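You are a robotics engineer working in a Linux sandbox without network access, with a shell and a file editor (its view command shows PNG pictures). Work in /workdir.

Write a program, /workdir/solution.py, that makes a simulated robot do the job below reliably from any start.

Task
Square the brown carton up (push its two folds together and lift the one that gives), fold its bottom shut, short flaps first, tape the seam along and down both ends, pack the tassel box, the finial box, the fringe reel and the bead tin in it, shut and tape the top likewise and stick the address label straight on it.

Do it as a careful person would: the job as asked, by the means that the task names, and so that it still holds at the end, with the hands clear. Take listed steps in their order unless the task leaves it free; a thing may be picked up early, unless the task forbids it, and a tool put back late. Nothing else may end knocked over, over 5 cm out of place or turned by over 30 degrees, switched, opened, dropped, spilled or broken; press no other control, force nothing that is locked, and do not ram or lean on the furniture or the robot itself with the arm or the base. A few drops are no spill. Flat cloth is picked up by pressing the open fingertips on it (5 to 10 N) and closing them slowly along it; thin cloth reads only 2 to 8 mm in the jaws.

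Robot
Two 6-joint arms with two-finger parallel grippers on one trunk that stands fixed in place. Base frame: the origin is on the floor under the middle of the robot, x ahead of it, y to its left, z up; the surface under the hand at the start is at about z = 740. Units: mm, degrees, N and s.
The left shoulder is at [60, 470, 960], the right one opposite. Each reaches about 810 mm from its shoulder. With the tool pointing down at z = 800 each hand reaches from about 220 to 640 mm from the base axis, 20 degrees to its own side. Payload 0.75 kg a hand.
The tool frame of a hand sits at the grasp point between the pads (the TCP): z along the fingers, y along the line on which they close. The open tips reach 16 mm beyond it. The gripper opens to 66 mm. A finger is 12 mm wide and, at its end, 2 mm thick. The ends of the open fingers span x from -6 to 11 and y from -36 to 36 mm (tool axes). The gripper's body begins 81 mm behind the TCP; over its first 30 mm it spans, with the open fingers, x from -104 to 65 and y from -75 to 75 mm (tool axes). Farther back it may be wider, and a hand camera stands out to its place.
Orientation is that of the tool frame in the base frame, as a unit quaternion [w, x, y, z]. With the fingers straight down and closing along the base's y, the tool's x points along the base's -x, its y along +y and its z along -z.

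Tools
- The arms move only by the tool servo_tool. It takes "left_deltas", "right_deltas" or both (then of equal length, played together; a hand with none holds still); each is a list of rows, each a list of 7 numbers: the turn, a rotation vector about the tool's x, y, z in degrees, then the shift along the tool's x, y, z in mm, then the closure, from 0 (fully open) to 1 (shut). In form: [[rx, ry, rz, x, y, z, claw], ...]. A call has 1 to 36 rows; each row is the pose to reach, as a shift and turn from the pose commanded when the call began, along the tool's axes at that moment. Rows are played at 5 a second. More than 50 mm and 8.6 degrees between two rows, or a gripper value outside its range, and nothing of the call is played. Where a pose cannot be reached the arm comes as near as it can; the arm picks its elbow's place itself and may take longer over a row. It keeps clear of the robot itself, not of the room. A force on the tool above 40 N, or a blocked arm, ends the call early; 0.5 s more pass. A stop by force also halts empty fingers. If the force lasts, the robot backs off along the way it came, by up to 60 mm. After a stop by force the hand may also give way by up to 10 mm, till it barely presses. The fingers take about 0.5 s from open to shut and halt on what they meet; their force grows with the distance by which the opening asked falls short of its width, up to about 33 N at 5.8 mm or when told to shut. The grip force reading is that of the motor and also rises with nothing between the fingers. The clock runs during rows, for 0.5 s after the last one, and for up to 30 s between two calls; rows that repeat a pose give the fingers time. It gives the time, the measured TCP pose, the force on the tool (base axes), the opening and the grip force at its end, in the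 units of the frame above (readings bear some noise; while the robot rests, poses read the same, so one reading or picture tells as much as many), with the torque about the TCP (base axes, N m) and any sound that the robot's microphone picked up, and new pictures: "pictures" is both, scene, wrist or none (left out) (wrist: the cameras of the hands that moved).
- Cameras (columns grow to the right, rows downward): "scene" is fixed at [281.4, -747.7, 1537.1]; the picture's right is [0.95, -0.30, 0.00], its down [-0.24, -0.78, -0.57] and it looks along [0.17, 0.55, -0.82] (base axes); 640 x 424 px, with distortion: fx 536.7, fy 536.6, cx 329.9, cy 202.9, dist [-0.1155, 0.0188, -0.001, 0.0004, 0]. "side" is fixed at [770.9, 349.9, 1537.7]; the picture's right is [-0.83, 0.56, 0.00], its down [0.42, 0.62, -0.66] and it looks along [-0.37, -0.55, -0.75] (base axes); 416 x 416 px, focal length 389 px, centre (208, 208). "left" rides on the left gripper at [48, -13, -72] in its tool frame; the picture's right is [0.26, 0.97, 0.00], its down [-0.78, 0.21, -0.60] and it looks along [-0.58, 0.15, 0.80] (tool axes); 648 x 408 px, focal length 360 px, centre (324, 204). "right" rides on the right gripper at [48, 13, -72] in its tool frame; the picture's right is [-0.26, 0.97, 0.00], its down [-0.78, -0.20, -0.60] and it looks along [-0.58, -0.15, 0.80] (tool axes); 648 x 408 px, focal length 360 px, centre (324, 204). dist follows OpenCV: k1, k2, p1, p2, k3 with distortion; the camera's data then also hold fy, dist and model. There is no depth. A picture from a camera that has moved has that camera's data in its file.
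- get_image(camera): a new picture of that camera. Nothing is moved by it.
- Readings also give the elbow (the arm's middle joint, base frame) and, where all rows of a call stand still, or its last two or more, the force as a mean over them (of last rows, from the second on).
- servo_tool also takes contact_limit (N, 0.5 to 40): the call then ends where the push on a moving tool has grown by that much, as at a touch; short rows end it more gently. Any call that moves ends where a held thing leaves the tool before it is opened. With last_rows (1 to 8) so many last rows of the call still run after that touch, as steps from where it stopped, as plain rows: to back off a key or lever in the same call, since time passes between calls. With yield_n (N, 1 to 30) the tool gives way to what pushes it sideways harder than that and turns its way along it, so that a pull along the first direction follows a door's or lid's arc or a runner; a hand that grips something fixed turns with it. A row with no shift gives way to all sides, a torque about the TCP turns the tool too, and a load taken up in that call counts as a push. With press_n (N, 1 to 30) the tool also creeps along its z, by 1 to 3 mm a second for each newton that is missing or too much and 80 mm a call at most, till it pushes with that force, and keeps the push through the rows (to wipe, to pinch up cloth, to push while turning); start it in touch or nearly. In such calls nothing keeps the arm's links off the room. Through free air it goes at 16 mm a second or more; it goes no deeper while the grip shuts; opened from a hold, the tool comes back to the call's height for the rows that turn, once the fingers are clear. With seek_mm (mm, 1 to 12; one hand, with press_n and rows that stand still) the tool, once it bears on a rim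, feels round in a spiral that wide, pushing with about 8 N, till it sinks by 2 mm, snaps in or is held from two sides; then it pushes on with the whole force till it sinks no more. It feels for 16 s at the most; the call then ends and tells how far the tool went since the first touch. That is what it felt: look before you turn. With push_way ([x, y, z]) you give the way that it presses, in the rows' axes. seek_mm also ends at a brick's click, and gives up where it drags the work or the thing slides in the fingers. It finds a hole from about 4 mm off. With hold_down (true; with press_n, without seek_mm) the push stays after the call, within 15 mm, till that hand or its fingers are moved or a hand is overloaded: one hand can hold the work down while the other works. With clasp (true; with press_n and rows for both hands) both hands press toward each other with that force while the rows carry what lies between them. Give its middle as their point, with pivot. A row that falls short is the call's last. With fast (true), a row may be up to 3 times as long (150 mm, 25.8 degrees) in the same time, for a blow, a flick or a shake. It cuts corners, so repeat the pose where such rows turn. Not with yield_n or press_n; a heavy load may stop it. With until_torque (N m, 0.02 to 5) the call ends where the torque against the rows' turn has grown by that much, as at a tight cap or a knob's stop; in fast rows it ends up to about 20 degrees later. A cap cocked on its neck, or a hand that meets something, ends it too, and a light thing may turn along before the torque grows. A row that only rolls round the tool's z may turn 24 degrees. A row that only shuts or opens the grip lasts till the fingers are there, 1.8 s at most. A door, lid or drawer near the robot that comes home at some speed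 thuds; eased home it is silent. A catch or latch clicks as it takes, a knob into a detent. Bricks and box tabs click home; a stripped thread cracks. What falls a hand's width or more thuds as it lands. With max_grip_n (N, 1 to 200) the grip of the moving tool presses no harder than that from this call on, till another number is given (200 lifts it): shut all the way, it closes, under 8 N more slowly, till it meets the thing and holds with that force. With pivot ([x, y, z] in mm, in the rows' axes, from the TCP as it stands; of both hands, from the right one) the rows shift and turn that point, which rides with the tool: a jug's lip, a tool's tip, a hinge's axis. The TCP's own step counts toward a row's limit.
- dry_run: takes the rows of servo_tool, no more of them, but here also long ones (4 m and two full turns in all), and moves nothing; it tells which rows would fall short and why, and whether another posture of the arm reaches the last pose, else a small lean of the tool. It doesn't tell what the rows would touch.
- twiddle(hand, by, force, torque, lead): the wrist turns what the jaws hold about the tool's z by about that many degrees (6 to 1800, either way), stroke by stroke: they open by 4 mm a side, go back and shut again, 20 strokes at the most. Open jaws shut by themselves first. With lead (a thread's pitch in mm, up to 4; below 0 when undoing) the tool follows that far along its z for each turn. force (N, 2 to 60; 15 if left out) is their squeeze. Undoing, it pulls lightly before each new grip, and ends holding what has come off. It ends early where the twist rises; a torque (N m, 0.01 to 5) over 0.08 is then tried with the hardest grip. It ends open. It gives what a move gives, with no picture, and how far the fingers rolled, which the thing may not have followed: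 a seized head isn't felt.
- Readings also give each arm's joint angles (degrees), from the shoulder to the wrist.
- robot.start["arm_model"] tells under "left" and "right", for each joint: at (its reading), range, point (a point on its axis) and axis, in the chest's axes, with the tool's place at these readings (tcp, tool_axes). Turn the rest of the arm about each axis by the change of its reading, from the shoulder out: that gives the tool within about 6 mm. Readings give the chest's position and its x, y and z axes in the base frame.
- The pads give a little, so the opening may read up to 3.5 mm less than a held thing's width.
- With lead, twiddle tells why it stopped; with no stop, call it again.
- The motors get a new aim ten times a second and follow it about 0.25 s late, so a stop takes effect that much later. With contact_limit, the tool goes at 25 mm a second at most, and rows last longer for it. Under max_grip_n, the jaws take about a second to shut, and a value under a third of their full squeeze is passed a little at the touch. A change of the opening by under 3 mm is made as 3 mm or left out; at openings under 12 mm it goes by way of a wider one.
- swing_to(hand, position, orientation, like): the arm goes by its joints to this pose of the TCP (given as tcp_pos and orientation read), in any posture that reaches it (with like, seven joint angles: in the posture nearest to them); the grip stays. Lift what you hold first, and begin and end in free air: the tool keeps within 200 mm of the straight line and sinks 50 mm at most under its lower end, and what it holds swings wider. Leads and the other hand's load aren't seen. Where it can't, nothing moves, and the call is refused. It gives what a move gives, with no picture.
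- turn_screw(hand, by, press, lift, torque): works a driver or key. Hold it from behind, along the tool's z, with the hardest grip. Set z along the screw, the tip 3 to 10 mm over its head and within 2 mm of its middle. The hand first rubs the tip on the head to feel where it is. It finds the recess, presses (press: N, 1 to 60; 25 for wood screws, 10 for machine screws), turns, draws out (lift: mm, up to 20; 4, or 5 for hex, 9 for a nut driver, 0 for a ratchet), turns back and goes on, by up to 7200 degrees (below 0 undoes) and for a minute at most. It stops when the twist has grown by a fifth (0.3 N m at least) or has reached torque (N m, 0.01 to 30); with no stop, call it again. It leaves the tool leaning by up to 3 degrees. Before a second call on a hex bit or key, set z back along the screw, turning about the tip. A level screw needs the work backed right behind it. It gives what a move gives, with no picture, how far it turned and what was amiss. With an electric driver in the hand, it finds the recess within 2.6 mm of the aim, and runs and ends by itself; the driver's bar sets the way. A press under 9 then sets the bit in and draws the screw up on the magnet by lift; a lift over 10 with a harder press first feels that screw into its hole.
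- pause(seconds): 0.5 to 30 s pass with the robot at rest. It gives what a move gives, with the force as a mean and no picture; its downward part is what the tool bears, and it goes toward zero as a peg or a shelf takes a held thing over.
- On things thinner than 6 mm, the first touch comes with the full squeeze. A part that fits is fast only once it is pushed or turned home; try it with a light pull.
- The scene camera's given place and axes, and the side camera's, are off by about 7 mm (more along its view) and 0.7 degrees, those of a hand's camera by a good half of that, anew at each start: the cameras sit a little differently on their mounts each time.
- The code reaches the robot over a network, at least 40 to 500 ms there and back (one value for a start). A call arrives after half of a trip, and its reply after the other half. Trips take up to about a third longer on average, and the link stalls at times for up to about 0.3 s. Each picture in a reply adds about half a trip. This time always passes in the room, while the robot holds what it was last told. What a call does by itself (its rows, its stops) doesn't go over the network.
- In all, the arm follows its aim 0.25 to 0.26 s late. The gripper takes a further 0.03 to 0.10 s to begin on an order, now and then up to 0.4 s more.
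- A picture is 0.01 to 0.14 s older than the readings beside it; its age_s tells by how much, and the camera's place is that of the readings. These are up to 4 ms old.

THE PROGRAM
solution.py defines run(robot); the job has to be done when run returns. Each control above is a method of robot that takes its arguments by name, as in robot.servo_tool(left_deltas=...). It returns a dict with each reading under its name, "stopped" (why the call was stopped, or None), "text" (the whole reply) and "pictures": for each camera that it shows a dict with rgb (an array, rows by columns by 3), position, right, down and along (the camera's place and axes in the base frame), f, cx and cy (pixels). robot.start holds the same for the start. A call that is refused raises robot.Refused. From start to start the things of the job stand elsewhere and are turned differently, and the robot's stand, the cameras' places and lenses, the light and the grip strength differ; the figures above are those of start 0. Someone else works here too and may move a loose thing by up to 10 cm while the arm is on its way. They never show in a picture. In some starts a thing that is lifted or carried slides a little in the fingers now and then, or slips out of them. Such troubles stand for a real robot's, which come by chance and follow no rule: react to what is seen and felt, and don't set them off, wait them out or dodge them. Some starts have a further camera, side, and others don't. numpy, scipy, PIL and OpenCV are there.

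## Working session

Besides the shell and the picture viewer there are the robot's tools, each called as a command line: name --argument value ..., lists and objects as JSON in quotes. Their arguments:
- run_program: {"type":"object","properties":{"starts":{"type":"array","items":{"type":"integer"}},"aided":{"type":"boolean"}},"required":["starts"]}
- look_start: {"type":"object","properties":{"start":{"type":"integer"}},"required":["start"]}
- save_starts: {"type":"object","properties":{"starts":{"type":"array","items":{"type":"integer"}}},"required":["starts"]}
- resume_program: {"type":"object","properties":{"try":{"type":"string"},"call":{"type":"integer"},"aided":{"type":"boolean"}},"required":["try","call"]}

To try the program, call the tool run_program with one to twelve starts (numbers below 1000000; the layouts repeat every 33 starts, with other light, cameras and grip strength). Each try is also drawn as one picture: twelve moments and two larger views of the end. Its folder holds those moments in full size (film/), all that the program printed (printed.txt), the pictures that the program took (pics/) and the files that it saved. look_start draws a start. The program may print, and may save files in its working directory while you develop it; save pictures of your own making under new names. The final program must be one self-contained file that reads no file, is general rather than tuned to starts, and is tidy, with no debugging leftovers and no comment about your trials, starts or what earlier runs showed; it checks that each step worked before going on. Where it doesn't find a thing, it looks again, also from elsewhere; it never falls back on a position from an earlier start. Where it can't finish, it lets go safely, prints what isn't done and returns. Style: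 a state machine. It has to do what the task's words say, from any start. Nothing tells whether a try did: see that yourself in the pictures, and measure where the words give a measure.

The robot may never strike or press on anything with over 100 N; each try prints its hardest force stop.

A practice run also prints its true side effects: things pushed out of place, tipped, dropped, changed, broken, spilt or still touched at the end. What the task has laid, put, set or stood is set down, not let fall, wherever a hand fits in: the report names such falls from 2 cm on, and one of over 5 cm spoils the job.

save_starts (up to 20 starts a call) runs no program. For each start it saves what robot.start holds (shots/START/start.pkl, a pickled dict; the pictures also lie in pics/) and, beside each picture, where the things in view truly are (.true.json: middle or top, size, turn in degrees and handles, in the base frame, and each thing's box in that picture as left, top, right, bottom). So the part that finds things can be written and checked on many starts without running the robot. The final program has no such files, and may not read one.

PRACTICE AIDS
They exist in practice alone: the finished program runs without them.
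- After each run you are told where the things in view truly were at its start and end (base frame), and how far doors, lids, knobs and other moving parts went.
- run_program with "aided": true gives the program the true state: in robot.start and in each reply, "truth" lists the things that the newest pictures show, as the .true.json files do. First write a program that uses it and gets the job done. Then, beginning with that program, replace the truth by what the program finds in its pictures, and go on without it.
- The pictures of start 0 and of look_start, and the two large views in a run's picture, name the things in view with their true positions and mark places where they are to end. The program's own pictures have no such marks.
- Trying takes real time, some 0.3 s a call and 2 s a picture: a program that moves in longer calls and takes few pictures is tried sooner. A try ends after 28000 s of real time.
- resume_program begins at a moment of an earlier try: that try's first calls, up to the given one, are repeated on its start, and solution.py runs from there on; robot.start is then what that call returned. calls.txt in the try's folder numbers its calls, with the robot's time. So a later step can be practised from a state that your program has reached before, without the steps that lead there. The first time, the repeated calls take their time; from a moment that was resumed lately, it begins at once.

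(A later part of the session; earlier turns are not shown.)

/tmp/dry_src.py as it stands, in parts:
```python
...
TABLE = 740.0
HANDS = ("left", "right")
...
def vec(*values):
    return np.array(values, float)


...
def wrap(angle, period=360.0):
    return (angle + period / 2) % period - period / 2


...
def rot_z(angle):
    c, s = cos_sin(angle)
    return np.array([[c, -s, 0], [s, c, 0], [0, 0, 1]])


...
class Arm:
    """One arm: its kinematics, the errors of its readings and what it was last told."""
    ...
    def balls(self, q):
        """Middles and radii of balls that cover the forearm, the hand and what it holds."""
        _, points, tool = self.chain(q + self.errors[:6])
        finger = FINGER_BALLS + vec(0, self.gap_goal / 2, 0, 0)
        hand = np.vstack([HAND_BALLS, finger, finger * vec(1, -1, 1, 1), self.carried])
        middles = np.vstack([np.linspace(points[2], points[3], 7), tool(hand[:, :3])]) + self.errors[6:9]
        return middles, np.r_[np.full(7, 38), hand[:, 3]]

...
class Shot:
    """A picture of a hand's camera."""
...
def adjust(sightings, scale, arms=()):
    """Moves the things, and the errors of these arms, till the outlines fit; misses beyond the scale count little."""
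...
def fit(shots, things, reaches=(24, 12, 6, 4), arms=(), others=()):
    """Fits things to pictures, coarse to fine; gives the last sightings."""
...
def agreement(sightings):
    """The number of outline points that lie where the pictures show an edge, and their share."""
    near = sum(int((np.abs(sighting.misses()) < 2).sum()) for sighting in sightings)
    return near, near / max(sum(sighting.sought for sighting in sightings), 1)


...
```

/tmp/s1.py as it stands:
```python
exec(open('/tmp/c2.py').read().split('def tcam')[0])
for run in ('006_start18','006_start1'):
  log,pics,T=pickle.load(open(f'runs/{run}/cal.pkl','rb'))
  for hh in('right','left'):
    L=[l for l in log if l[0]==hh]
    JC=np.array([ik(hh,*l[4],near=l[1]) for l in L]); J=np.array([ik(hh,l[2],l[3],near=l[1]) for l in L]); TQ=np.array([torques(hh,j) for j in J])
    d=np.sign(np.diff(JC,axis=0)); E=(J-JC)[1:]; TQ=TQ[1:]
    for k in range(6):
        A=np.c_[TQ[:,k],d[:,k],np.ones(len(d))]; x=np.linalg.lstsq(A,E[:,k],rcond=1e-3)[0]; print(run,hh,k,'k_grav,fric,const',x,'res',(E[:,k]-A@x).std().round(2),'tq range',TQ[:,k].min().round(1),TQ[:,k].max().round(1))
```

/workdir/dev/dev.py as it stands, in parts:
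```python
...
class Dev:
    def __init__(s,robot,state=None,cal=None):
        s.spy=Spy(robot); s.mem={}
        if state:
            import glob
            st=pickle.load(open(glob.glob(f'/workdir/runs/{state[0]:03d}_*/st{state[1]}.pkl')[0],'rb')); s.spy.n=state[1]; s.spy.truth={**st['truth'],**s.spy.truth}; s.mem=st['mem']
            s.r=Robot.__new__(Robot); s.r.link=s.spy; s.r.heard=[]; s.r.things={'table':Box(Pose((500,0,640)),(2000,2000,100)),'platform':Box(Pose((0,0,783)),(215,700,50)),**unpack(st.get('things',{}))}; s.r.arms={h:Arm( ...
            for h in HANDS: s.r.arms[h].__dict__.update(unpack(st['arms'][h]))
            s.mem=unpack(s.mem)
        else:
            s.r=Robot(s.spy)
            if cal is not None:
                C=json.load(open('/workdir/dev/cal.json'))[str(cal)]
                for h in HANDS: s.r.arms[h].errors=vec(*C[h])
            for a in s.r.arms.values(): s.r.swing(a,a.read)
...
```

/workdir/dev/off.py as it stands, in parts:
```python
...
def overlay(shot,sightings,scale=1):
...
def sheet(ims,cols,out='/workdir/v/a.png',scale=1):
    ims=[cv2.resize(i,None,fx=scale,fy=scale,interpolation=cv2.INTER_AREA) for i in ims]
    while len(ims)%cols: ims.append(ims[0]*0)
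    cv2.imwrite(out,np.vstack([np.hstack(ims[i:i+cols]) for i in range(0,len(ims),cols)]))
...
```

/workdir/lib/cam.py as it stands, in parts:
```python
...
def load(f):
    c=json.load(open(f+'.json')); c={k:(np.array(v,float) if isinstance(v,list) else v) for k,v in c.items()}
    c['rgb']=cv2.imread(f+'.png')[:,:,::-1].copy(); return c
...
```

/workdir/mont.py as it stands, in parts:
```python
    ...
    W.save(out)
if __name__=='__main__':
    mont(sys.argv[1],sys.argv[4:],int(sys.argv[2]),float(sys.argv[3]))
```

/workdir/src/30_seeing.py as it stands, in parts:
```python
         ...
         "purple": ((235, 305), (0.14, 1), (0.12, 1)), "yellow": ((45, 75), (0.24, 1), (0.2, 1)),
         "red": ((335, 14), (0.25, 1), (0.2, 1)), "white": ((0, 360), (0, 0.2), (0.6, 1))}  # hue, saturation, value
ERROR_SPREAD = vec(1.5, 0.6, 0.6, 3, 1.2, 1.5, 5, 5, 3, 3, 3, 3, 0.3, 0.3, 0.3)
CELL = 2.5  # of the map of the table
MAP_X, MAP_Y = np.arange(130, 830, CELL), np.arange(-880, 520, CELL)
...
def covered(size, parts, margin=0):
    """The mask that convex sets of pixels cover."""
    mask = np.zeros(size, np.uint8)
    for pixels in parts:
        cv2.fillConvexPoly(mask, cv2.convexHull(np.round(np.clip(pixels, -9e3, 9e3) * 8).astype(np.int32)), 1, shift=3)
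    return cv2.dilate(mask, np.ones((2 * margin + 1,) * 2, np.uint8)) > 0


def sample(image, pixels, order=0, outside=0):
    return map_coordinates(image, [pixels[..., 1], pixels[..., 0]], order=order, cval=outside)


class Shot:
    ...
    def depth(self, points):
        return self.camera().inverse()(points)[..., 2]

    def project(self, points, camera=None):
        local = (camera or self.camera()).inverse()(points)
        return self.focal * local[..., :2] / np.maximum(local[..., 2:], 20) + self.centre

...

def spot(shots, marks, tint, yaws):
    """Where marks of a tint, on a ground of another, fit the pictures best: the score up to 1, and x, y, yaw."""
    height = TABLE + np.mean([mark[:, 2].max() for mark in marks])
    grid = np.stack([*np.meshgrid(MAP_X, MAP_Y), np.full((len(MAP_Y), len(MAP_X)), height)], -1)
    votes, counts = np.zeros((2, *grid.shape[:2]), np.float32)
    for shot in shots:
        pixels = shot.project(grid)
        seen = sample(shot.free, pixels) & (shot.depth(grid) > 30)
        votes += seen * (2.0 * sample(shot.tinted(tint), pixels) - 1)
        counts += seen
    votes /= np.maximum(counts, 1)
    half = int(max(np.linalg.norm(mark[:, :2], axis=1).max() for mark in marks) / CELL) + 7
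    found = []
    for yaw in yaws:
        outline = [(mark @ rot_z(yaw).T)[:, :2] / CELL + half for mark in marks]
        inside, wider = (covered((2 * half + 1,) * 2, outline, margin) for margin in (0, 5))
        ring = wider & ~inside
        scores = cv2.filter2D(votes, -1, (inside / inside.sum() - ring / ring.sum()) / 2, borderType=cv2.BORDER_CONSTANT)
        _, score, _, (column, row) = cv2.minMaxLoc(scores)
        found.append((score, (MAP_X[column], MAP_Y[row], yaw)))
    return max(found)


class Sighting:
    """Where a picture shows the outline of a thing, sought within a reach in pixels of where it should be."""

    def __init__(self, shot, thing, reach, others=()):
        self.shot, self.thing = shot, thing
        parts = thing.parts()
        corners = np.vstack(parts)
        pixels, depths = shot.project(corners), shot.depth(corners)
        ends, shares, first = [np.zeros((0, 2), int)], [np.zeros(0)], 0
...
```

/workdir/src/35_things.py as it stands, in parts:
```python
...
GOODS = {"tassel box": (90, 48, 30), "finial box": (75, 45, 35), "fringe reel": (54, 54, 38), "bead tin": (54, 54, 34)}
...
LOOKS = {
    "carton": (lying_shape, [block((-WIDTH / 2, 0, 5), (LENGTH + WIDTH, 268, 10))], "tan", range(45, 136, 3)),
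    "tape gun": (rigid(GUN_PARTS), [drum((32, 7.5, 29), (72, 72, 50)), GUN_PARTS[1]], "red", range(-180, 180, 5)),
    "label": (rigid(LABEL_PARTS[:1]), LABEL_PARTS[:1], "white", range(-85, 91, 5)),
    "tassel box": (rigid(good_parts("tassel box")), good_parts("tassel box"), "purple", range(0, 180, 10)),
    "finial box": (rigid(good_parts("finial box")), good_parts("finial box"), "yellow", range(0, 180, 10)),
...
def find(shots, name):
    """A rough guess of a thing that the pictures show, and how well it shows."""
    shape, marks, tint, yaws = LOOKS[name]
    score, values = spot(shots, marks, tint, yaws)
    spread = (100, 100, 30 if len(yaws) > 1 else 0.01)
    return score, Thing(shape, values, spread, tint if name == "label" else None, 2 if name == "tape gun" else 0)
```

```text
truly, at the start (base frame, mm): brown carton middle [394.0, -109.0, 742.0], turned -94.0 degrees; tassel box middle [310.0, 131.0, 755.0], turned 99.0 degrees; brown carton inside top [349.0, -106.0, 828.0], turned -94.0 degrees; finial box middle [355.0, 305.0, 757.0], turned 37.0 degrees; fringe reel middle [401.0, 105.0, 759.0], turned -123.0 degrees; bead tin middle [222.0, 140.0, 757.0], turned 107.0 degrees; address label middle [522.0, 163.0, 815.0], turned -76.0 degrees; brown carton left bottom flap middle [306.0, -68.0, 749.0], turned to 0.0 degrees (shut 90.0, open 0.0); brown carton front bottom flap middle [300.0, -103.0, 742.0], turned to 0.0 degrees (shut 90.0, open 0.0); brown carton left wall middle [396.0, -74.0, 749.0], turned to 2.0 degrees (shut 90.0, open 0.0); brown carton left top flap middle [485.0, -79.0, 749.0], turned to 0.0 degrees (shut 90.0, open 0.0); brown carton front top flap middle [487.0, -114.0, 742.0], turned to 0.0 degrees (shut 90.0, open 0.0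); brown carton back bottom flap middle [289.0, -272.0, 752.0], turned to 0.0 degrees (shut 90.0, open 0.0); brown carton back wall middle [383.0, -278.0, 752.0], turned to 178.0 degrees (shut 90.0, open 0.0); brown carton right bottom flap middle [291.0, -308.0, 745.0], turned to -0.0 degrees (shut 90.0, open 0.0); brown carton right wall middle [381.0, -313.0, 745.0], turned to 2.0 degrees (shut 90.0, open 0.0)
truly, at the end (base frame, mm): brown carton middle [394.0, -109.0, 742.0], turned -94.0 degrees; tassel box middle [310.0, 131.0, 755.0], turned 99.0 degrees; brown carton inside top [349.0, -106.0, 828.0], turned -94.0 degrees; finial box middle [355.0, 305.0, 757.0], turned 37.0 degrees; fringe reel middle [401.0, 105.0, 759.0], turned -123.0 degrees; bead tin middle [222.0, 140.0, 757.0], turned 107.0 degrees; address label middle [522.0, 163.0, 815.0], turned -76.0 degrees; brown carton front bottom flap middle [300.0, -103.0, 742.0], turned to 0.0 degrees (shut 90.0, open 0.0); brown carton left bottom flap middle [306.0, -68.0, 749.0], turned to 0.0 degrees (shut 90.0, open 0.0); brown carton back bottom flap middle [289.0, -272.0, 752.0], turned to 0.0 degrees (shut 90.0, open 0.0); brown carton left wall middle [396.0, -74.0, 749.0], turned to 2.0 degrees (shut 90.0, open 0.0); label feeder middle [548.0, 169.0, 777.0], turned -76.0 degrees; brown carton back wall middle [383.0, -278.0, 752.0], turned to 178.0 degrees (shut 90.0, open 0.0); brown carton right bottom flap middle [291.0, -308.0, 745.0], turned to -0.0 degrees (shut 90.0, open 0.0); brown carton right wall middle [381.0, -313.0, 745.0], turned to 2.0 degrees (shut 90.0, open 0.0); brown carton front top flap middle [487.0, -114.0, 742.0], turned to 0.0 degrees (shut 90.0, open 0.0)
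truly, parts that move: brown carton left bottom flap turns from 90 (shut) to 0 (open) degrees: 0 at the start, 0 to 0 on the way, 0 at the end; brown carton front bottom flap turns from 90 (shut) to 0 (open) degrees: 0 at the start, 0 to 0 on the way, 0 at the end; brown carton left wall turns from 90 (shut) to 0 (open) degrees: 2 at the start, 2 to 2 on the way, 2 at the end; brown carton left top flap turns from 90 (shut) to 0 (open) degrees: 0 at the start, 0 to 0 on the way, 0 at the end; brown carton front top flap turns from 90 (shut) to 0 (open) degrees: 0 at the start, 0 to 0 on the way, 0 at the end; brown carton back bottom flap turns from 90 (shut) to 0 (open) degrees: 0 at the start, 0 to 0 on the way, 0 at the end; brown carton back wall turns from 90 (shut) to 0 (open) degrees: 178 at the start, 178 to 178 on the way, 178 at the end; brown carton right bottom flap turns from 90 (shut) to 0 (open) degrees: -0 at the start, -0 to -0 on the way, -0 at the end
[3]  l tip [ 301.8  194.8 1206.6] err [ 0.4 -0.8 -0.8] [ 0.3  0.  -0.1] F [-0.5 -0.6 -6.4] gap 66.1 j [ 27  -3  71  40 102  56]
[3]  r tip [ 444.4 -494.9 1199.3] err [ 0.7 -0.5 -1. ] [ 0.   0.2 -0.1] F [ 0.   0.7 -6.1] gap 66.1 j [-23   9  56  40 114  98]
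[6]  l tip [ 301.4  231.5 1163.1] err [ 0.9 -0.3  1.7] [-0.4 -0.2  0.3] F [ 4.6 -2.2  5.5] gap 66.1 j [ 29  -3  75  26 107  56]
[6]  r tip [ 361.  -242.1 1205.4] err [-1.  -1.3  0.9] [0.2 0.2 0.1] F [8.3 2.5 7.5] gap 66.1 j [22 -5 71 28 96 75]
[9]  l tip [432.8 -22.4 927.3] err [-0.6 -2.   3.7] [-0.2  0.  -0.1] F [-17.   15.1  -3. ] gap 66.1 j [44 50 39 28 80 29]
[9]  r tip [ 478.6 -333.1 1092.3] err [ 0.1 -0.7 -1.1] [-0.  0.  0.] F [-4.4  0.4  0.4] gap 66.1 j [ -5  22  71  58 105  73]
[12]  l tip [467.9 113.9 930. ] err [ 1.1  0.9 -3.6] [-0.1  0.1  0. ] F [15.  -5.6 -3.9] gap 66.1 j [21 40 73 62 81 57]
[12]  r tip [ 419.2 -355.7  944.8] err [ 0.2 -0.9  0.4] [ 0.1 -0.1  0.3] F [ 8.4 -1.4 -0.6] gap 66.1 j [ -2  -8 133  61  41  54]
[15]  l tip [289.6 237.5 956.4] err [ 0.5 -1.1  1.8] [-0.  -0.5  0.1] F [ 5.1 -4.8  0.6] gap 66.1 j [ 56 -27 148 -52  22 -18]
[15]  r tip [ 473.2 -166.   916.9] err [-0.5  1.4  1.1] [0.2 0.1 0.2] F [-17.9 -12.3  -4. ] gap 66.1 j [ 37  53  32  -1 112 -65]
[18]  l tip [377.   62.  953.6] err [0.4 1.2 0.6] [-0.1 -0.   0. ] F [-3.9 12.7 -0.7] gap 66.1 j [ 70  28  80 -48  74 -99]
[18]  r tip [ 299.  -535.9  960.5] err [ 0.2  0.5 -0.5] [-0.  -0.   0.2] F [ 6.9 -5.5 -0.4] gap 66.1 j [-38   4 114  27  98 -94]
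[21]  l tip [443.  249.2 945.3] err [ 0.8  0.1 -0.6] [ 0.2  0.1 -0.1] F [11.4 -3.6 -1.4] gap 66.1 j [  15   10  104   39   59 -111]
[21]  r tip [ 310.8 -162.8  914.4] err [-3.2  1.4 -1.1] [0.2 0.1 0.2] F [ -4.9 -10.9   0. ] gap 66.1 j [ 66  29  84 -28  96  19]
0 ['stopped', 'text', 'taken', 'truth', 'pictures']

start 21: the program ran to its end; ended at 37 s after 23 calls; force stops 0; side effects: none; picture: runs/054_start21/film.png
truly, at the start (base frame, mm): brown carton middle [438.0, -93.0, 742.0], turned -85.0 degrees; tassel box middle [400.0, 104.0, 755.0], turned -61.0 degrees; brown carton inside top [394.0, -97.0, 828.0], turned -85.0 degrees; finial box middle [382.0, 303.0, 757.0], turned -83.0 degrees; fringe reel middle [528.0, 102.0, 759.0], turned -174.0 degrees; bead tin middle [487.0, 220.0, 757.0], turned 124.0 degrees; address label middle [598.0, 219.0, 815.0], turned -76.0 degrees; brown carton left bottom flap middle [345.0, -66.0, 749.0], turned to 0.0 degrees (shut 90.0, open 0.0); brown carton front bottom flap middle [345.0, -102.0, 742.0], turned to 0.0 degrees (shut 90.0, open 0.0); brown carton left wall middle [435.0, -58.0, 749.0], turned to 2.0 degrees (shut 90.0, open 0.0); brown carton back bottom flap middle [361.0, -271.0, 752.0], turned to 0.0 degrees (shut 90.0, open 0.0); brown carton back wall middle [454.0, -262.0, 752.0], turned to 178.0 degrees (shut 90.0, open 0.0); brown carton left top flap middle [524.0, -50.0, 749.0], turned to 0.0 degrees (shut 90.0, open 0.0); brown carton front top flap middle [532.0, -84.0, 742.0], turned to 0.0 degrees (shut 90.0, open 0.0); brown carton back top flap middle [548.0, -253.0, 752.0], turned to 0.0 degrees (shut 90.0, open 0.0); label feeder middle [624.0, 225.0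, 777.0], turned -76.0 degrees
truly, at the end (base frame, mm): brown carton middle [438.0, -93.0, 742.0], turned -85.0 degrees; tassel box middle [400.0, 104.0, 755.0], turned -61.0 degrees; brown carton inside top [394.0, -97.0, 828.0], turned -85.0 degrees; finial box middle [382.0, 303.0, 757.0], turned -83.0 degrees; fringe reel middle [528.0, 102.0, 759.0], turned -174.0 degrees; bead tin middle [487.0, 220.0, 757.0], turned 124.0 degrees; address label middle [598.0, 219.0, 815.0], turned -76.0 degrees; brown carton front bottom flap middle [345.0, -102.0, 742.0], turned to 0.0 degrees (shut 90.0, open 0.0); brown carton left bottom flap middle [345.0, -66.0, 749.0], turned to 0.0 degrees (shut 90.0, open 0.0); brown carton back bottom flap middle [361.0, -271.0, 752.0], turned to 0.0 degrees (shut 90.0, open 0.0); brown carton left wall middle [435.0, -58.0, 749.0], turned to 2.0 degrees (shut 90.0, open 0.0); brown carton back wall middle [454.0, -262.0, 752.0], turned to 178.0 degrees (shut 90.0, open 0.0); label feeder middle [624.0, 225.0, 777.0], turned -76.0 degrees; brown carton front top flap middle [532.0, -84.0, 742.0], turned to 0.0 degrees (shut 90.0, open 0.0); brown carton left top flap middle [524.0, -50.0, 749.0], turned to 0.0 degrees (shut 90.0, open 0.0); brown carton back top flap middle [548.0, -253.0, 752.0], turned to 0.0 degrees (shut 90.0, open 0.0)
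truly, parts that move: brown carton left bottom flap turns from 90 (shut) to 0 (open) degrees: 0 at the start, 0 to 0 on the way, 0 at the end; brown carton front bottom flap turns from 90 (shut) to 0 (open) degrees: 0 at the start, 0 to 0 on the way, 0 at the end; brown carton left wall turns from 90 (shut) to 0 (open) degrees: 2 at the start, 2 to 2 on the way, 2 at the end; brown carton back bottom flap turns from 90 (shut) to 0 (open) degrees: 0 at the start, 0 to 0 on the way, 0 at the end; brown carton back wall turns from 90 (shut) to 0 (open) degrees: 178 at the start, 178 to 178 on the way, 178 at the end; brown carton left top flap turns from 90 (shut) to 0 (open) degrees: 0 at the start, 0 to 0 on the way, 0 at the end; brown carton front top flap turns from 90 (shut) to 0 (open) degrees: 0 at the start, 0 to 0 on the way, 0 at the end; brown carton back top flap turns from 90 (shut) to 0 (open) degrees: 0 at the start, 0 to 0 on the way, 0 at the end
[3]  l tip [ 301.4  195.3 1206.4] err [-0.  -0.2 -1. ] [ 0.   0.2 -0.1] F [-0.6 -0.9 -6.2] gap 66.0 j [ 27  -3  72  40 102  56]
[3]  r tip [ 443.4 -494.3 1201.6] err [-0.4  0.1  1.3] [-0.1 -0.2  0.1] F [ 4.6 -1.6  1. ] gap 66.0 j [-23   9  56  40 114  97]
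[6]  l tip [ 300.   232.1 1162.8] err [-0.6  0.3  1.4] [-0.2 -0.3 -0. ] F [ 3.3 -1.9  5.1] gap 66.0 j [ 29  -4  75  26 107  56]
[6]  r tip [ 362.2 -241.3 1204.8] err [ 0.3 -0.4  0.3] [-0.1  0.2 -0. ] F [10.3  2.8  8.3] gap 66.0 j [22 -5 71 28 96 76]
[9]  l tip [432.8 -21.  923.9] err [-0.6 -0.5  0.3] [-0.2 -0.  -0.1] F [-14.9  14.7  -2.6] gap 66.0 j [44 49 40 28 79 29]
[9]  r tip [ 478.3 -333.5 1092.6] err [-0.2 -1.2 -0.9] [0.2 0.  0.1] F [-4.3  0.8  0.5] gap 66.0 j [ -6  22  72  58 105  73]
[12]  l tip [467.2 113.4 931.2] err [ 0.5  0.4 -2.4] [ 0.   0.2 -0.2] F [13.6 -5.6 -2.6] gap 66.0 j [21 40 73 62 81 58]
[12]  r tip [ 420.5 -355.7  945.1] err [ 1.5 -0.9  0.8] [ 0.1 -0.1  0.1] F [ 9.3 -2.4 -1.6] gap 66.0 j [ -2  -8 133  61  41  54]
[15]  l tip [289.  237.8 956.3] err [-0.1 -0.8  1.7] [-0.1 -0.5 -0.2] F [ 6.  -3.8  1. ] gap 66.0 j [ 56 -28 148 -52  21 -18]
[15]  r tip [ 473.5 -166.1  916.8] err [-0.1  1.3  1. ] [0.  0.2 0.1] F [-18.7 -13.6  -3.7] gap 66.0 j [ 37  53  31  -1 113 -65]
[18]  l tip [376.3  61.8 953.4] err [-0.3  1.   0.3] [ 0.2 -0.   0. ] F [-4.9 12.  -0.9] gap 66.0 j [ 70  28  80 -48  74 -99]
[18]  r tip [ 299.4 -537.4  962.1] err [ 0.6 -1.   1.1] [-0.2 -0.  -0.1] F [ 7.  -6.3  0.3] gap 66.0 j [-38   4 114  27  98 -94]
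[21]  l tip [443.  249.5 945.4] err [ 0.8  0.4 -0.6] [ 0.1 -0.3  0. ] F [ 7.  -3.2 -0.7] gap 66.0 j [  15   10  105   39   58 -112]
[21]  r tip [ 312.2 -164.4  916. ] err [-1.8 -0.2  0.4] [ 0.1 -0.   0.1] F [ -4.9 -11.3  -0.7] gap 66.0 j [ 66  28  84 -29  96  19]
0 ['stopped', 'text', 'taken', 'truth', 'pictures']
```

```bash
cd /workdir; ls runs | tail -9
```

```text
053_start18
054_start1
054_start18
054_start20
054_start21
054_start4
054_start6
054_start7
054_start9
```

```bash
cd /workdir
cat >> dev/off.py <<'E'
def survey(s,run=54):
    out,T=pickle.load(open(f'/workdir/runs/{run:03d}_start{s}/survey.pkl','rb')); arms={h:Arm(h) for h in HANDS}; shots=[]
    for h,q,p,oq,_ in out:
        a=arms[h]; a.read=q; o=arms[HANDS[h=='left']]; shots.append(Shot(a,p,o.balls(oq)))
    return arms,shots,T
STARTS=(18,1,4,6,7,9,20,21)
E
python3 - <<'E'
exec(open('/workdir/dev/off.py').read())
arms,shots,T=survey(7)
sheet([overlay(s,[]) for s in shots[::2]+shots[1::2]],4,scale=0.75)
E
```

```text
(no output)
```

View /workdir/v/a.png

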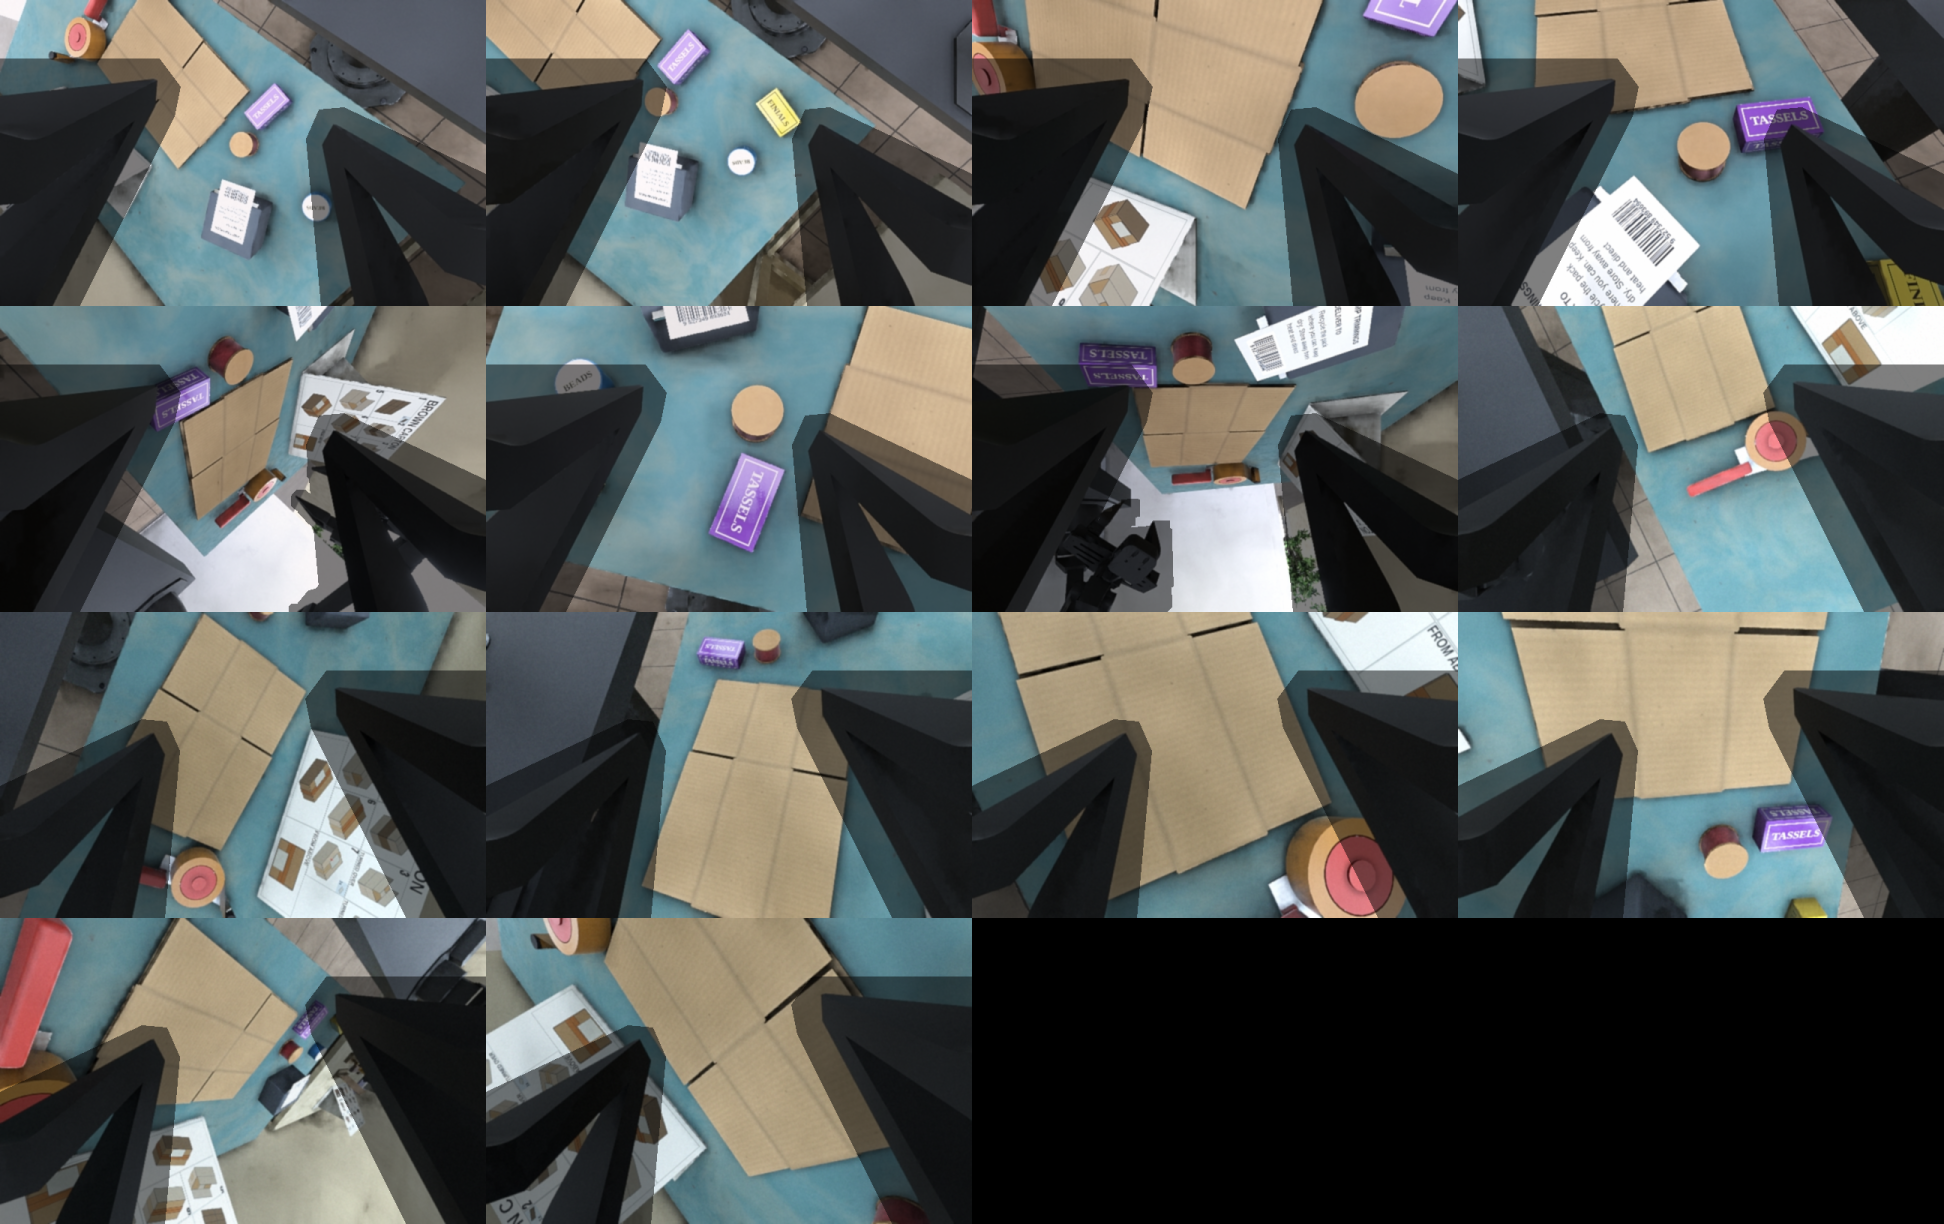

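```bash
cd /workdir; python3 - <<'E'
s=open('src/30_seeing.py').read()
a=s.index('def spot('); b=s.index('class Sighting')
s=s[:a]+'''def spot(shots, marks, tint, yaws, ground="table"):
    """Where marks of a tint, on a ground of another, fit the pictures best: the score up to 1, and x, y, yaw."""
    height = TABLE + np.mean([mark[:, 2].max() for mark in marks])
    grid = np.stack([*np.meshgrid(MAP_X, MAP_Y), np.full((len(MAP_Y), len(MAP_X)), height)], -1)
    own, around, counts = np.zeros((3, *grid.shape[:2]), np.float32)
    for shot in shots:
        pixels = shot.project(grid)
        seen = sample(shot.free, pixels) & (shot.depth(grid) > 30)
        tinted = seen & sample(shot.tinted(tint), pixels)
        own += 2.0 * tinted - seen
        around += 1.0 * (seen & sample(shot.tinted(ground), pixels)) - tinted
        counts += seen
    half = int(max(np.linalg.norm(mark[:, :2], axis=1).max() for mark in marks) / CELL) + 9
    found = []
    for yaw in yaws:
        outline = [(mark @ rot_z(yaw).T)[:, :2] / CELL + half for mark in marks]
        inside, near, far = (covered((2 * half + 1,) * 2, outline, margin) for margin in (0, 2, 7))
        scores = np.prod([cv2.filter2D(votes / np.maximum(counts, 1), -1, mask / mask.sum(), borderType=0).clip(0)
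                          for votes, mask in (((own + counts) / 2, inside), (around, far & ~near))], axis=0)
        _, score, _, (column, row) = cv2.minMaxLoc(scores)
        found.append((score, (MAP_X[column], MAP_Y[row], yaw)))
    return max(found)


'''+s[b:]
s=s.replace('''        own += 2.0 * tinted - seen
''','''        own += tinted
''').replace("((own + counts) / 2, inside)","(own, inside)")
s=s.replace('''"white": ((0, 360), (0, 0.2), (0.6, 1))}''','''"white": ((0, 360), (0, 0.2), (0.6, 1)),
         "dull": ((0, 360), (0, 1), (0, 0.8))}''')
open('src/30_seeing.py','w').write(s)
s=open('src/35_things.py').read()
s=s.replace("score, values = spot(shots, marks, tint, yaws)",'score, values = spot(shots, marks, tint, yaws, "dull" if name == "label" else "table")')
open('src/35_things.py','w').write(s)
E
cat > /tmp/v5.py <<'E'
exec(open('/workdir/dev/off.py').read())
TN={'label':'address label','carton':'brown carton','tape gun':'red tape gun',**{g:g for g in GOODS}}
for s in STARTS:
    arms,shots,T=survey(s); out=[]
    for n in LOOKS:
      o=n[:4]
      for k in ([0,2],[1,3]):
        t0=time.process_time(); sc,t=find([shots[i] for i in k],n); tn=TN[n]; e=np.linalg.norm(t.values[:2]-T[tn]['centre'][:2]) if tn in T else -1
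        o+=f' {sc:.2f}{e:4.0f}'
      out.append(o)
    print(s,' | '.join(out))
print(T['red tape gun'])
E
python3 /tmp/v5.py
```

```text
18 cart 0.33  28 0.83   8 | tape 0.22  80 0.49   4 | labe 0.95  21 0.46 779 | tass 0.89  13 0.00 998 | fini 0.81  18 0.00 662 | frin 0.57  15 0.20 525 | bead 0.98  16 0.69 757
1 cart 0.51  25 0.64  30 | tape 0.36 106 0.41  24 | labe 0.97  17 0.39 482 | tass 0.75  25 0.00 964 | fini 0.97  19 0.01 546 | frin 0.82  16 0.22 554 | bead 0.99  18 0.26 849
4 cart 0.29  85 0.87  20 | tape 0.29  92 0.31 170 | labe 0.91  22 0.47  27 | tass 0.68  52 0.60  28 | fini 0.52  36 0.00 664 | frin 0.83  18 0.20 746 | bead 0.88  25 0.43 690
6 cart 0.23  22 0.49  41 | tape 0.27 133 0.30 173 | labe 0.93   5 0.42 768 | tass 0.80  16 0.00  89 | fini 0.20  15 0.01 820 | frin 0.57  14 0.60  37 | bead 0.84   9 0.53 860
7 cart 0.45  32 0.83   4 | tape 0.31  47 0.44  18 | labe 0.98  15 0.41 799 | tass 0.79  23 0.00 947 | fini 0.69  15 0.001144 | frin 0.83  22 0.36 409 | bead 0.96  16 0.43 816
9 cart 0.29  88 0.80  18 | tape 0.31  45 0.30 171 | labe 0.61  37 0.52 329 | tass 0.89  28 0.62  24 | fini 0.66  26 0.00 424 | frin 0.85  19 0.21 706 | bead 0.87  31 0.84  27
20 cart 0.56  42 0.58  23 | tape 0.27  67 0.53  19 | labe 0.89  12 0.51 740 | tass 0.47  19 0.001027 | fini 0.07  47 0.00 731 | frin 0.90  18 0.19 171 | bead 0.80  16 0.67 840
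21 cart 0.30  39 0.56  16 | tape 0.29 110 0.43  17 | labe 0.56 306 0.46 909 | tass 0.42  29 0.001020 | fini 0.24 261 0.08 719 | frin 0.77  37 0.41 481 | bead 0.80  34 0.33 482
{'name': 'red tape gun', 'centre': [540.0, -456.0, 769.0], 'size': [307.0, 125.0, 58.0], 'yaw': 14.0, 'tilt': 0, 'foot_top_z': [740.0, 798.0], 'handles': [[454.0, -496.0, 769.0]]}
```

```bash
cd /workdir; python3 - <<'E'
exec(open('/workdir/dev/off.py').read())
ims=[]
for s in (4,6,9,20,21):
    arms,shots,T=survey(s); ims+=[overlay(shots[i],[]) for i in (0,2,1,3)]
sheet(ims,4,scale=0.75)
E
```

```text
(no output)
```

View /workdir/v/a.png

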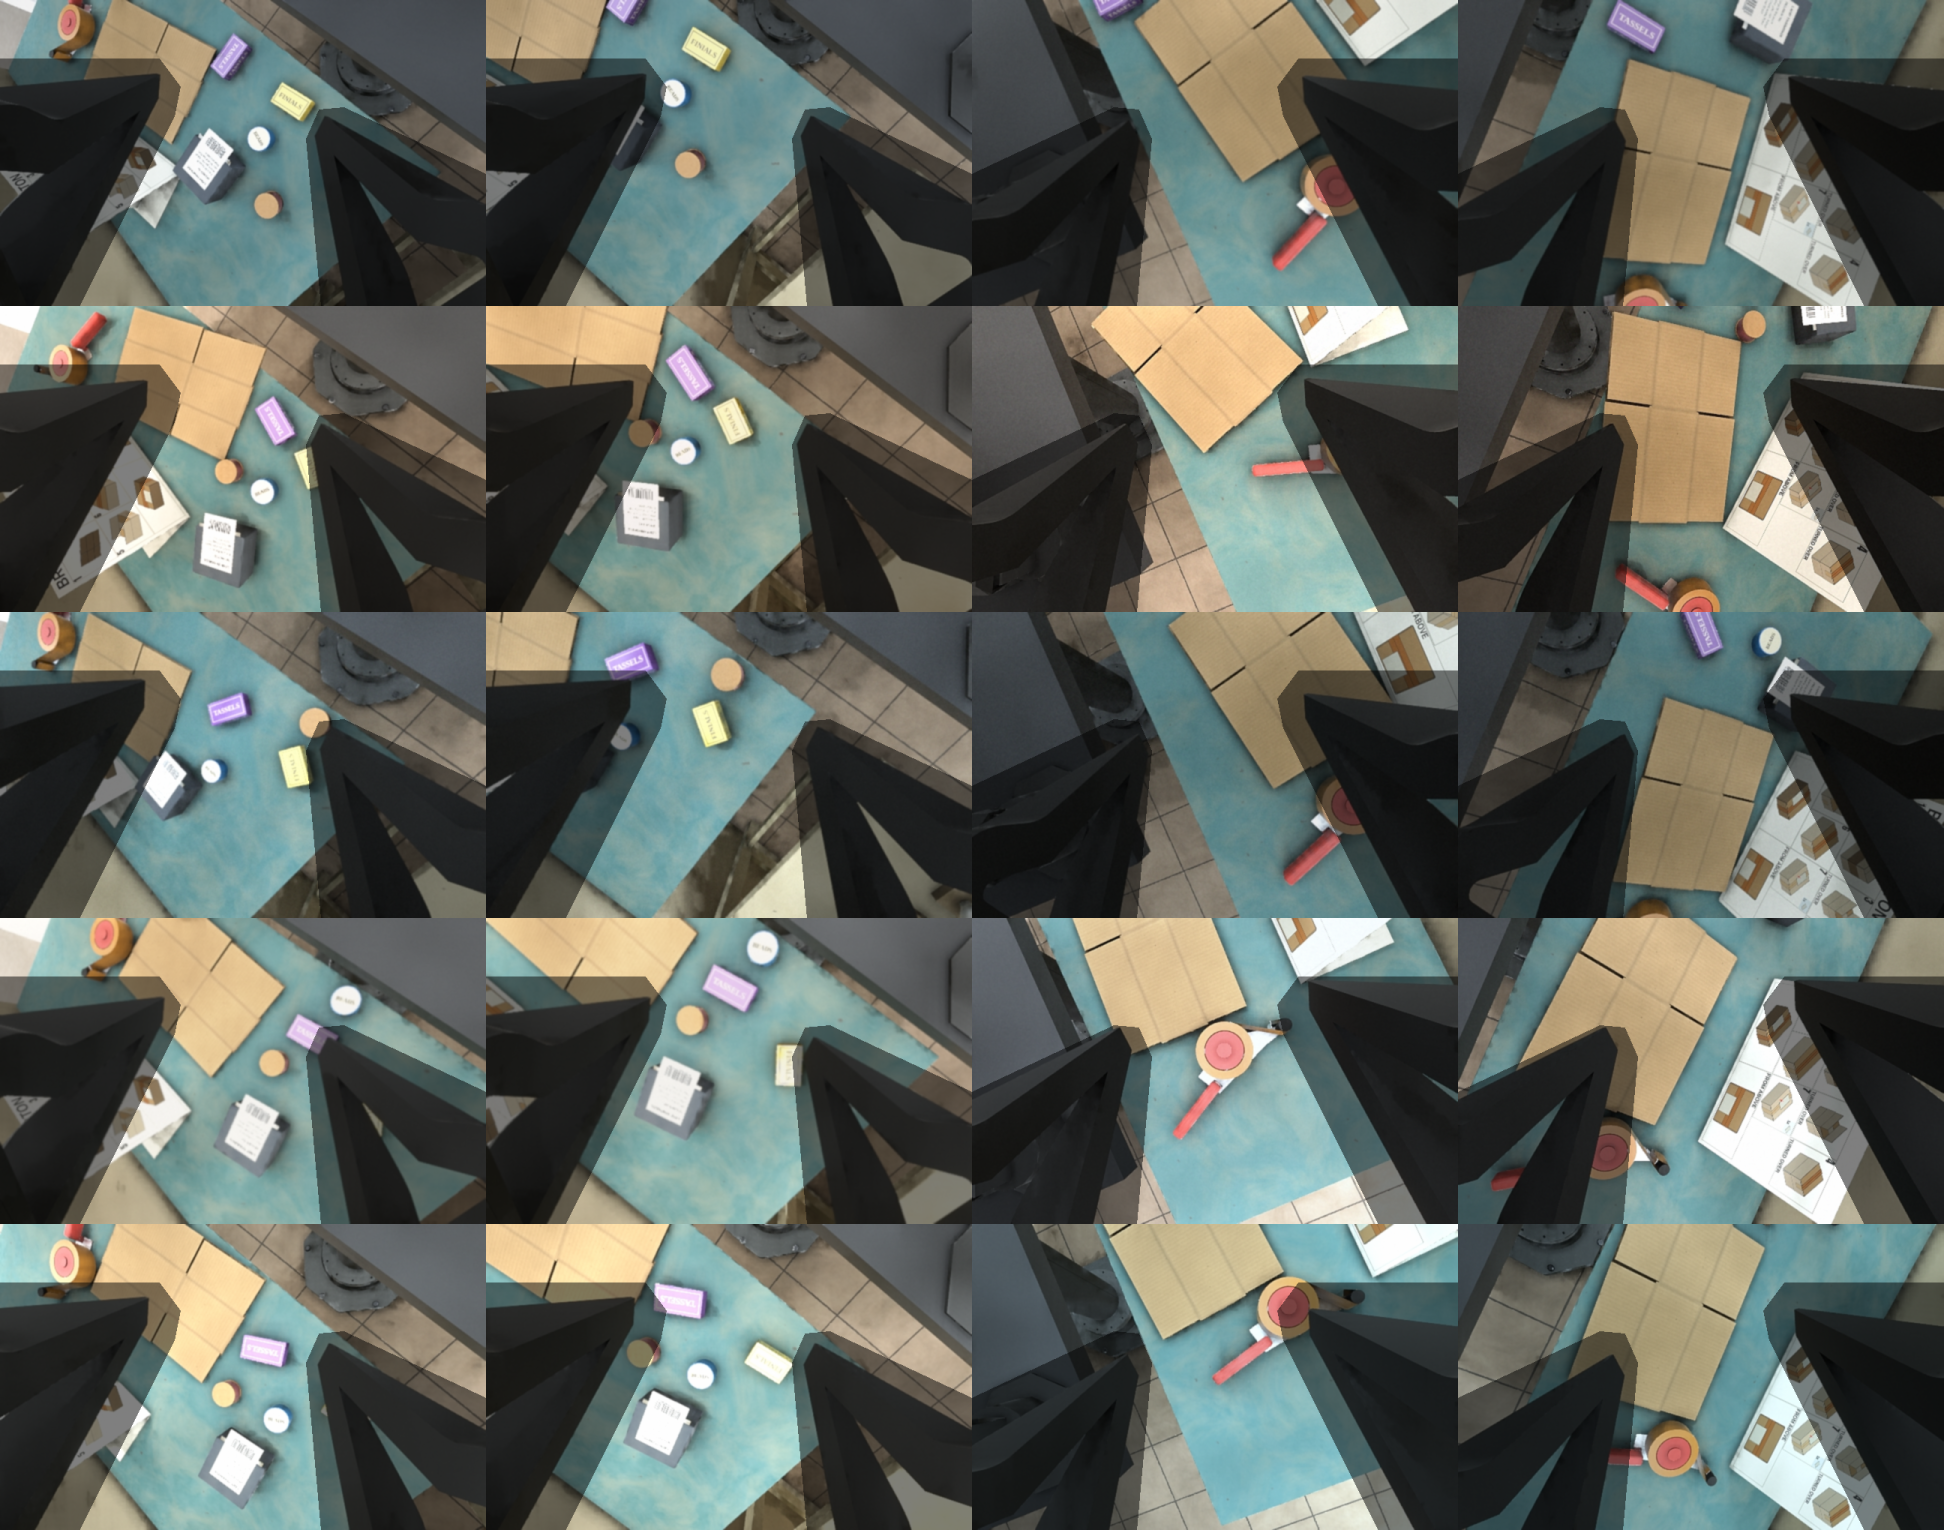

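```bash
cd /workdir; cat > /tmp/v6.py <<'E'
exec(open('/workdir/dev/off.py').read())
TN={'label':'address label','carton':'brown carton','tape gun':'red tape gun',**{g:g for g in GOODS}}
def report(th,T):
    o=[]
    for n,t in th.items():
        if TN[n] not in T: continue
        u=T[TN[n]]; dy=wrap(t.values[2]-u['yaw']-{'carton':180,'label':90}.get(n,0),180 if 'box' in n else 360) if t.spread[2]>1 else 0
        o.append(f'{n[:4]} {t.values[0]-u["centre"][0]:.1f} {t.values[1]-u["centre"][1]:.1f} {dy:.1f}')
    return ' | '.join(o)
def calibrate(arms,shots,T,log=print):
    own={}; sights=[]
    for h,names in (('left',('carton','tassel box','fringe reel','bead tin','label')),('right',('carton',))):
        mine=[s for s in shots if s.arm is arms[h]]
        f={n:find(mine[:2],n) for n in names}; own[h]=th={n:t for n,(sc,t) in f.items() if sc>0.6 or n=='carton'}
        for k in range(2,len(mine)+1):
            S=fit(mine[:k],list(th.values()),(24,12) if k>2 else (40,24,12),[arms[h]])
        S=fit(mine,list(th.values()),(6,),[arms[h]]); sights+=S
        log('  ',h,agreement(S),report(th,T))
    th=own['left']
    for s in sights:
        if s.thing is own['right']['carton']: s.thing=th['carton']
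    for sc in (20,6): adjust(sights,sc,list(arms.values()))
    S=fit(shots,list(th.values()),(12,6,4),list(arms.values()))
    log('   both',agreement(S),report(th,T)); return th,S
if __name__=='__main__':
  C=json.load(open('/workdir/dev/cal.json'))
  for s in map(int,sys.argv[1:]):
    arms,shots,T=survey(s); t0=time.process_time(); print(s)
    th,S=calibrate(arms,shots,T)
    for h in HANDS:
        print('    ',arms[h].errors)
        if str(s) in C: print('  ref',vec(*C[str(s)][h]))
    print('   cpu',round(time.process_time()-t0))
  sheet([overlay(x,S) for x in shots[::2]+shots[1::2]],4,scale=0.75)
E
python3 /tmp/v6.py 1 18
```

```text
1
   left (779, 0.8742985409652076) cart -5.2 -6.3 -0.7 | tass -2.5 -4.1 -0.7 | frin -3.5 -6.3 0.0 | bead 0.4 -5.6 0.0 | labe -1.7 -7.9 -1.0
   right (636, 0.9151079136690647) cart 12.0 -11.0 -1.0
   both (1476, 0.8796185935637664) cart 4.5 -1.7 0.1 | tass 4.8 -1.7 0.1 | frin 3.5 -1.4 0.0 | bead 3.9 -2.5 0.0 | labe 3.7 -2.7 -0.2
     [-1.   0.4 -0.6  3.  -0.2  1.5  1.5 -1.1  2.1 -3.   1.4  2.  -0.4  0.  -0.1]
  ref [-0.8  0.1 -0.5  3.  -0.2  1.6 -0.1  2.3  0.3 -3.9  2.2  3.2 -0.3 -0.  -0.1]
     [ 1.1  0.  -0.7 -3.5 -0.9  0.4 -1.5  1.3 -5.1 -0.6  0.4  2.6  0.1 -0.2  0. ]
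  ref [ 1.1  0.3 -0.8 -3.5 -1.1  0.4 -7.4  3.  -1.1 -0.2  1.2  4.3  0.3 -0.3 -0. ]
   cpu 6
18
   left (781, 0.8601321585903083) cart 4.3 3.1 0.1 | tass 4.1 2.4 0.7 | bead 3.0 3.3 0.0 | labe 3.2 3.1 0.4
   right (645, 0.9267241379310345) cart -9.3 1.8 0.1
   both (1478, 0.8802858844550328) cart -3.7 -1.9 -0.6 | tass -1.1 -1.2 -0.3 | bead 1.1 -1.5 0.0 | labe -1.8 -3.3 -0.3
     [ 0.9  0.3  0.1 -1.7 -1.1  1.2 -1.1 -0.7  2.3  2.4  4.2 -1.7 -0.1 -0.2 -0.1]
  ref [ 0.4  0.2  0.  -1.6 -1.1  1.3 -2.2 -0.7  1.5  2.7  3.9 -1.2 -0.2 -0.3 -0.1]
     [-0.8 -0.   0.4  0.9  1.5 -1.   1.   0.5  2.1  1.3  2.1 -0.3  0.  -0.3 -0.1]
  ref [-0.3 -0.1  0.4  0.9  1.5 -1.   8.  -1.   3.   1.2  2.7 -0.2  0.1 -0.3 -0.1]
   cpu 5
```

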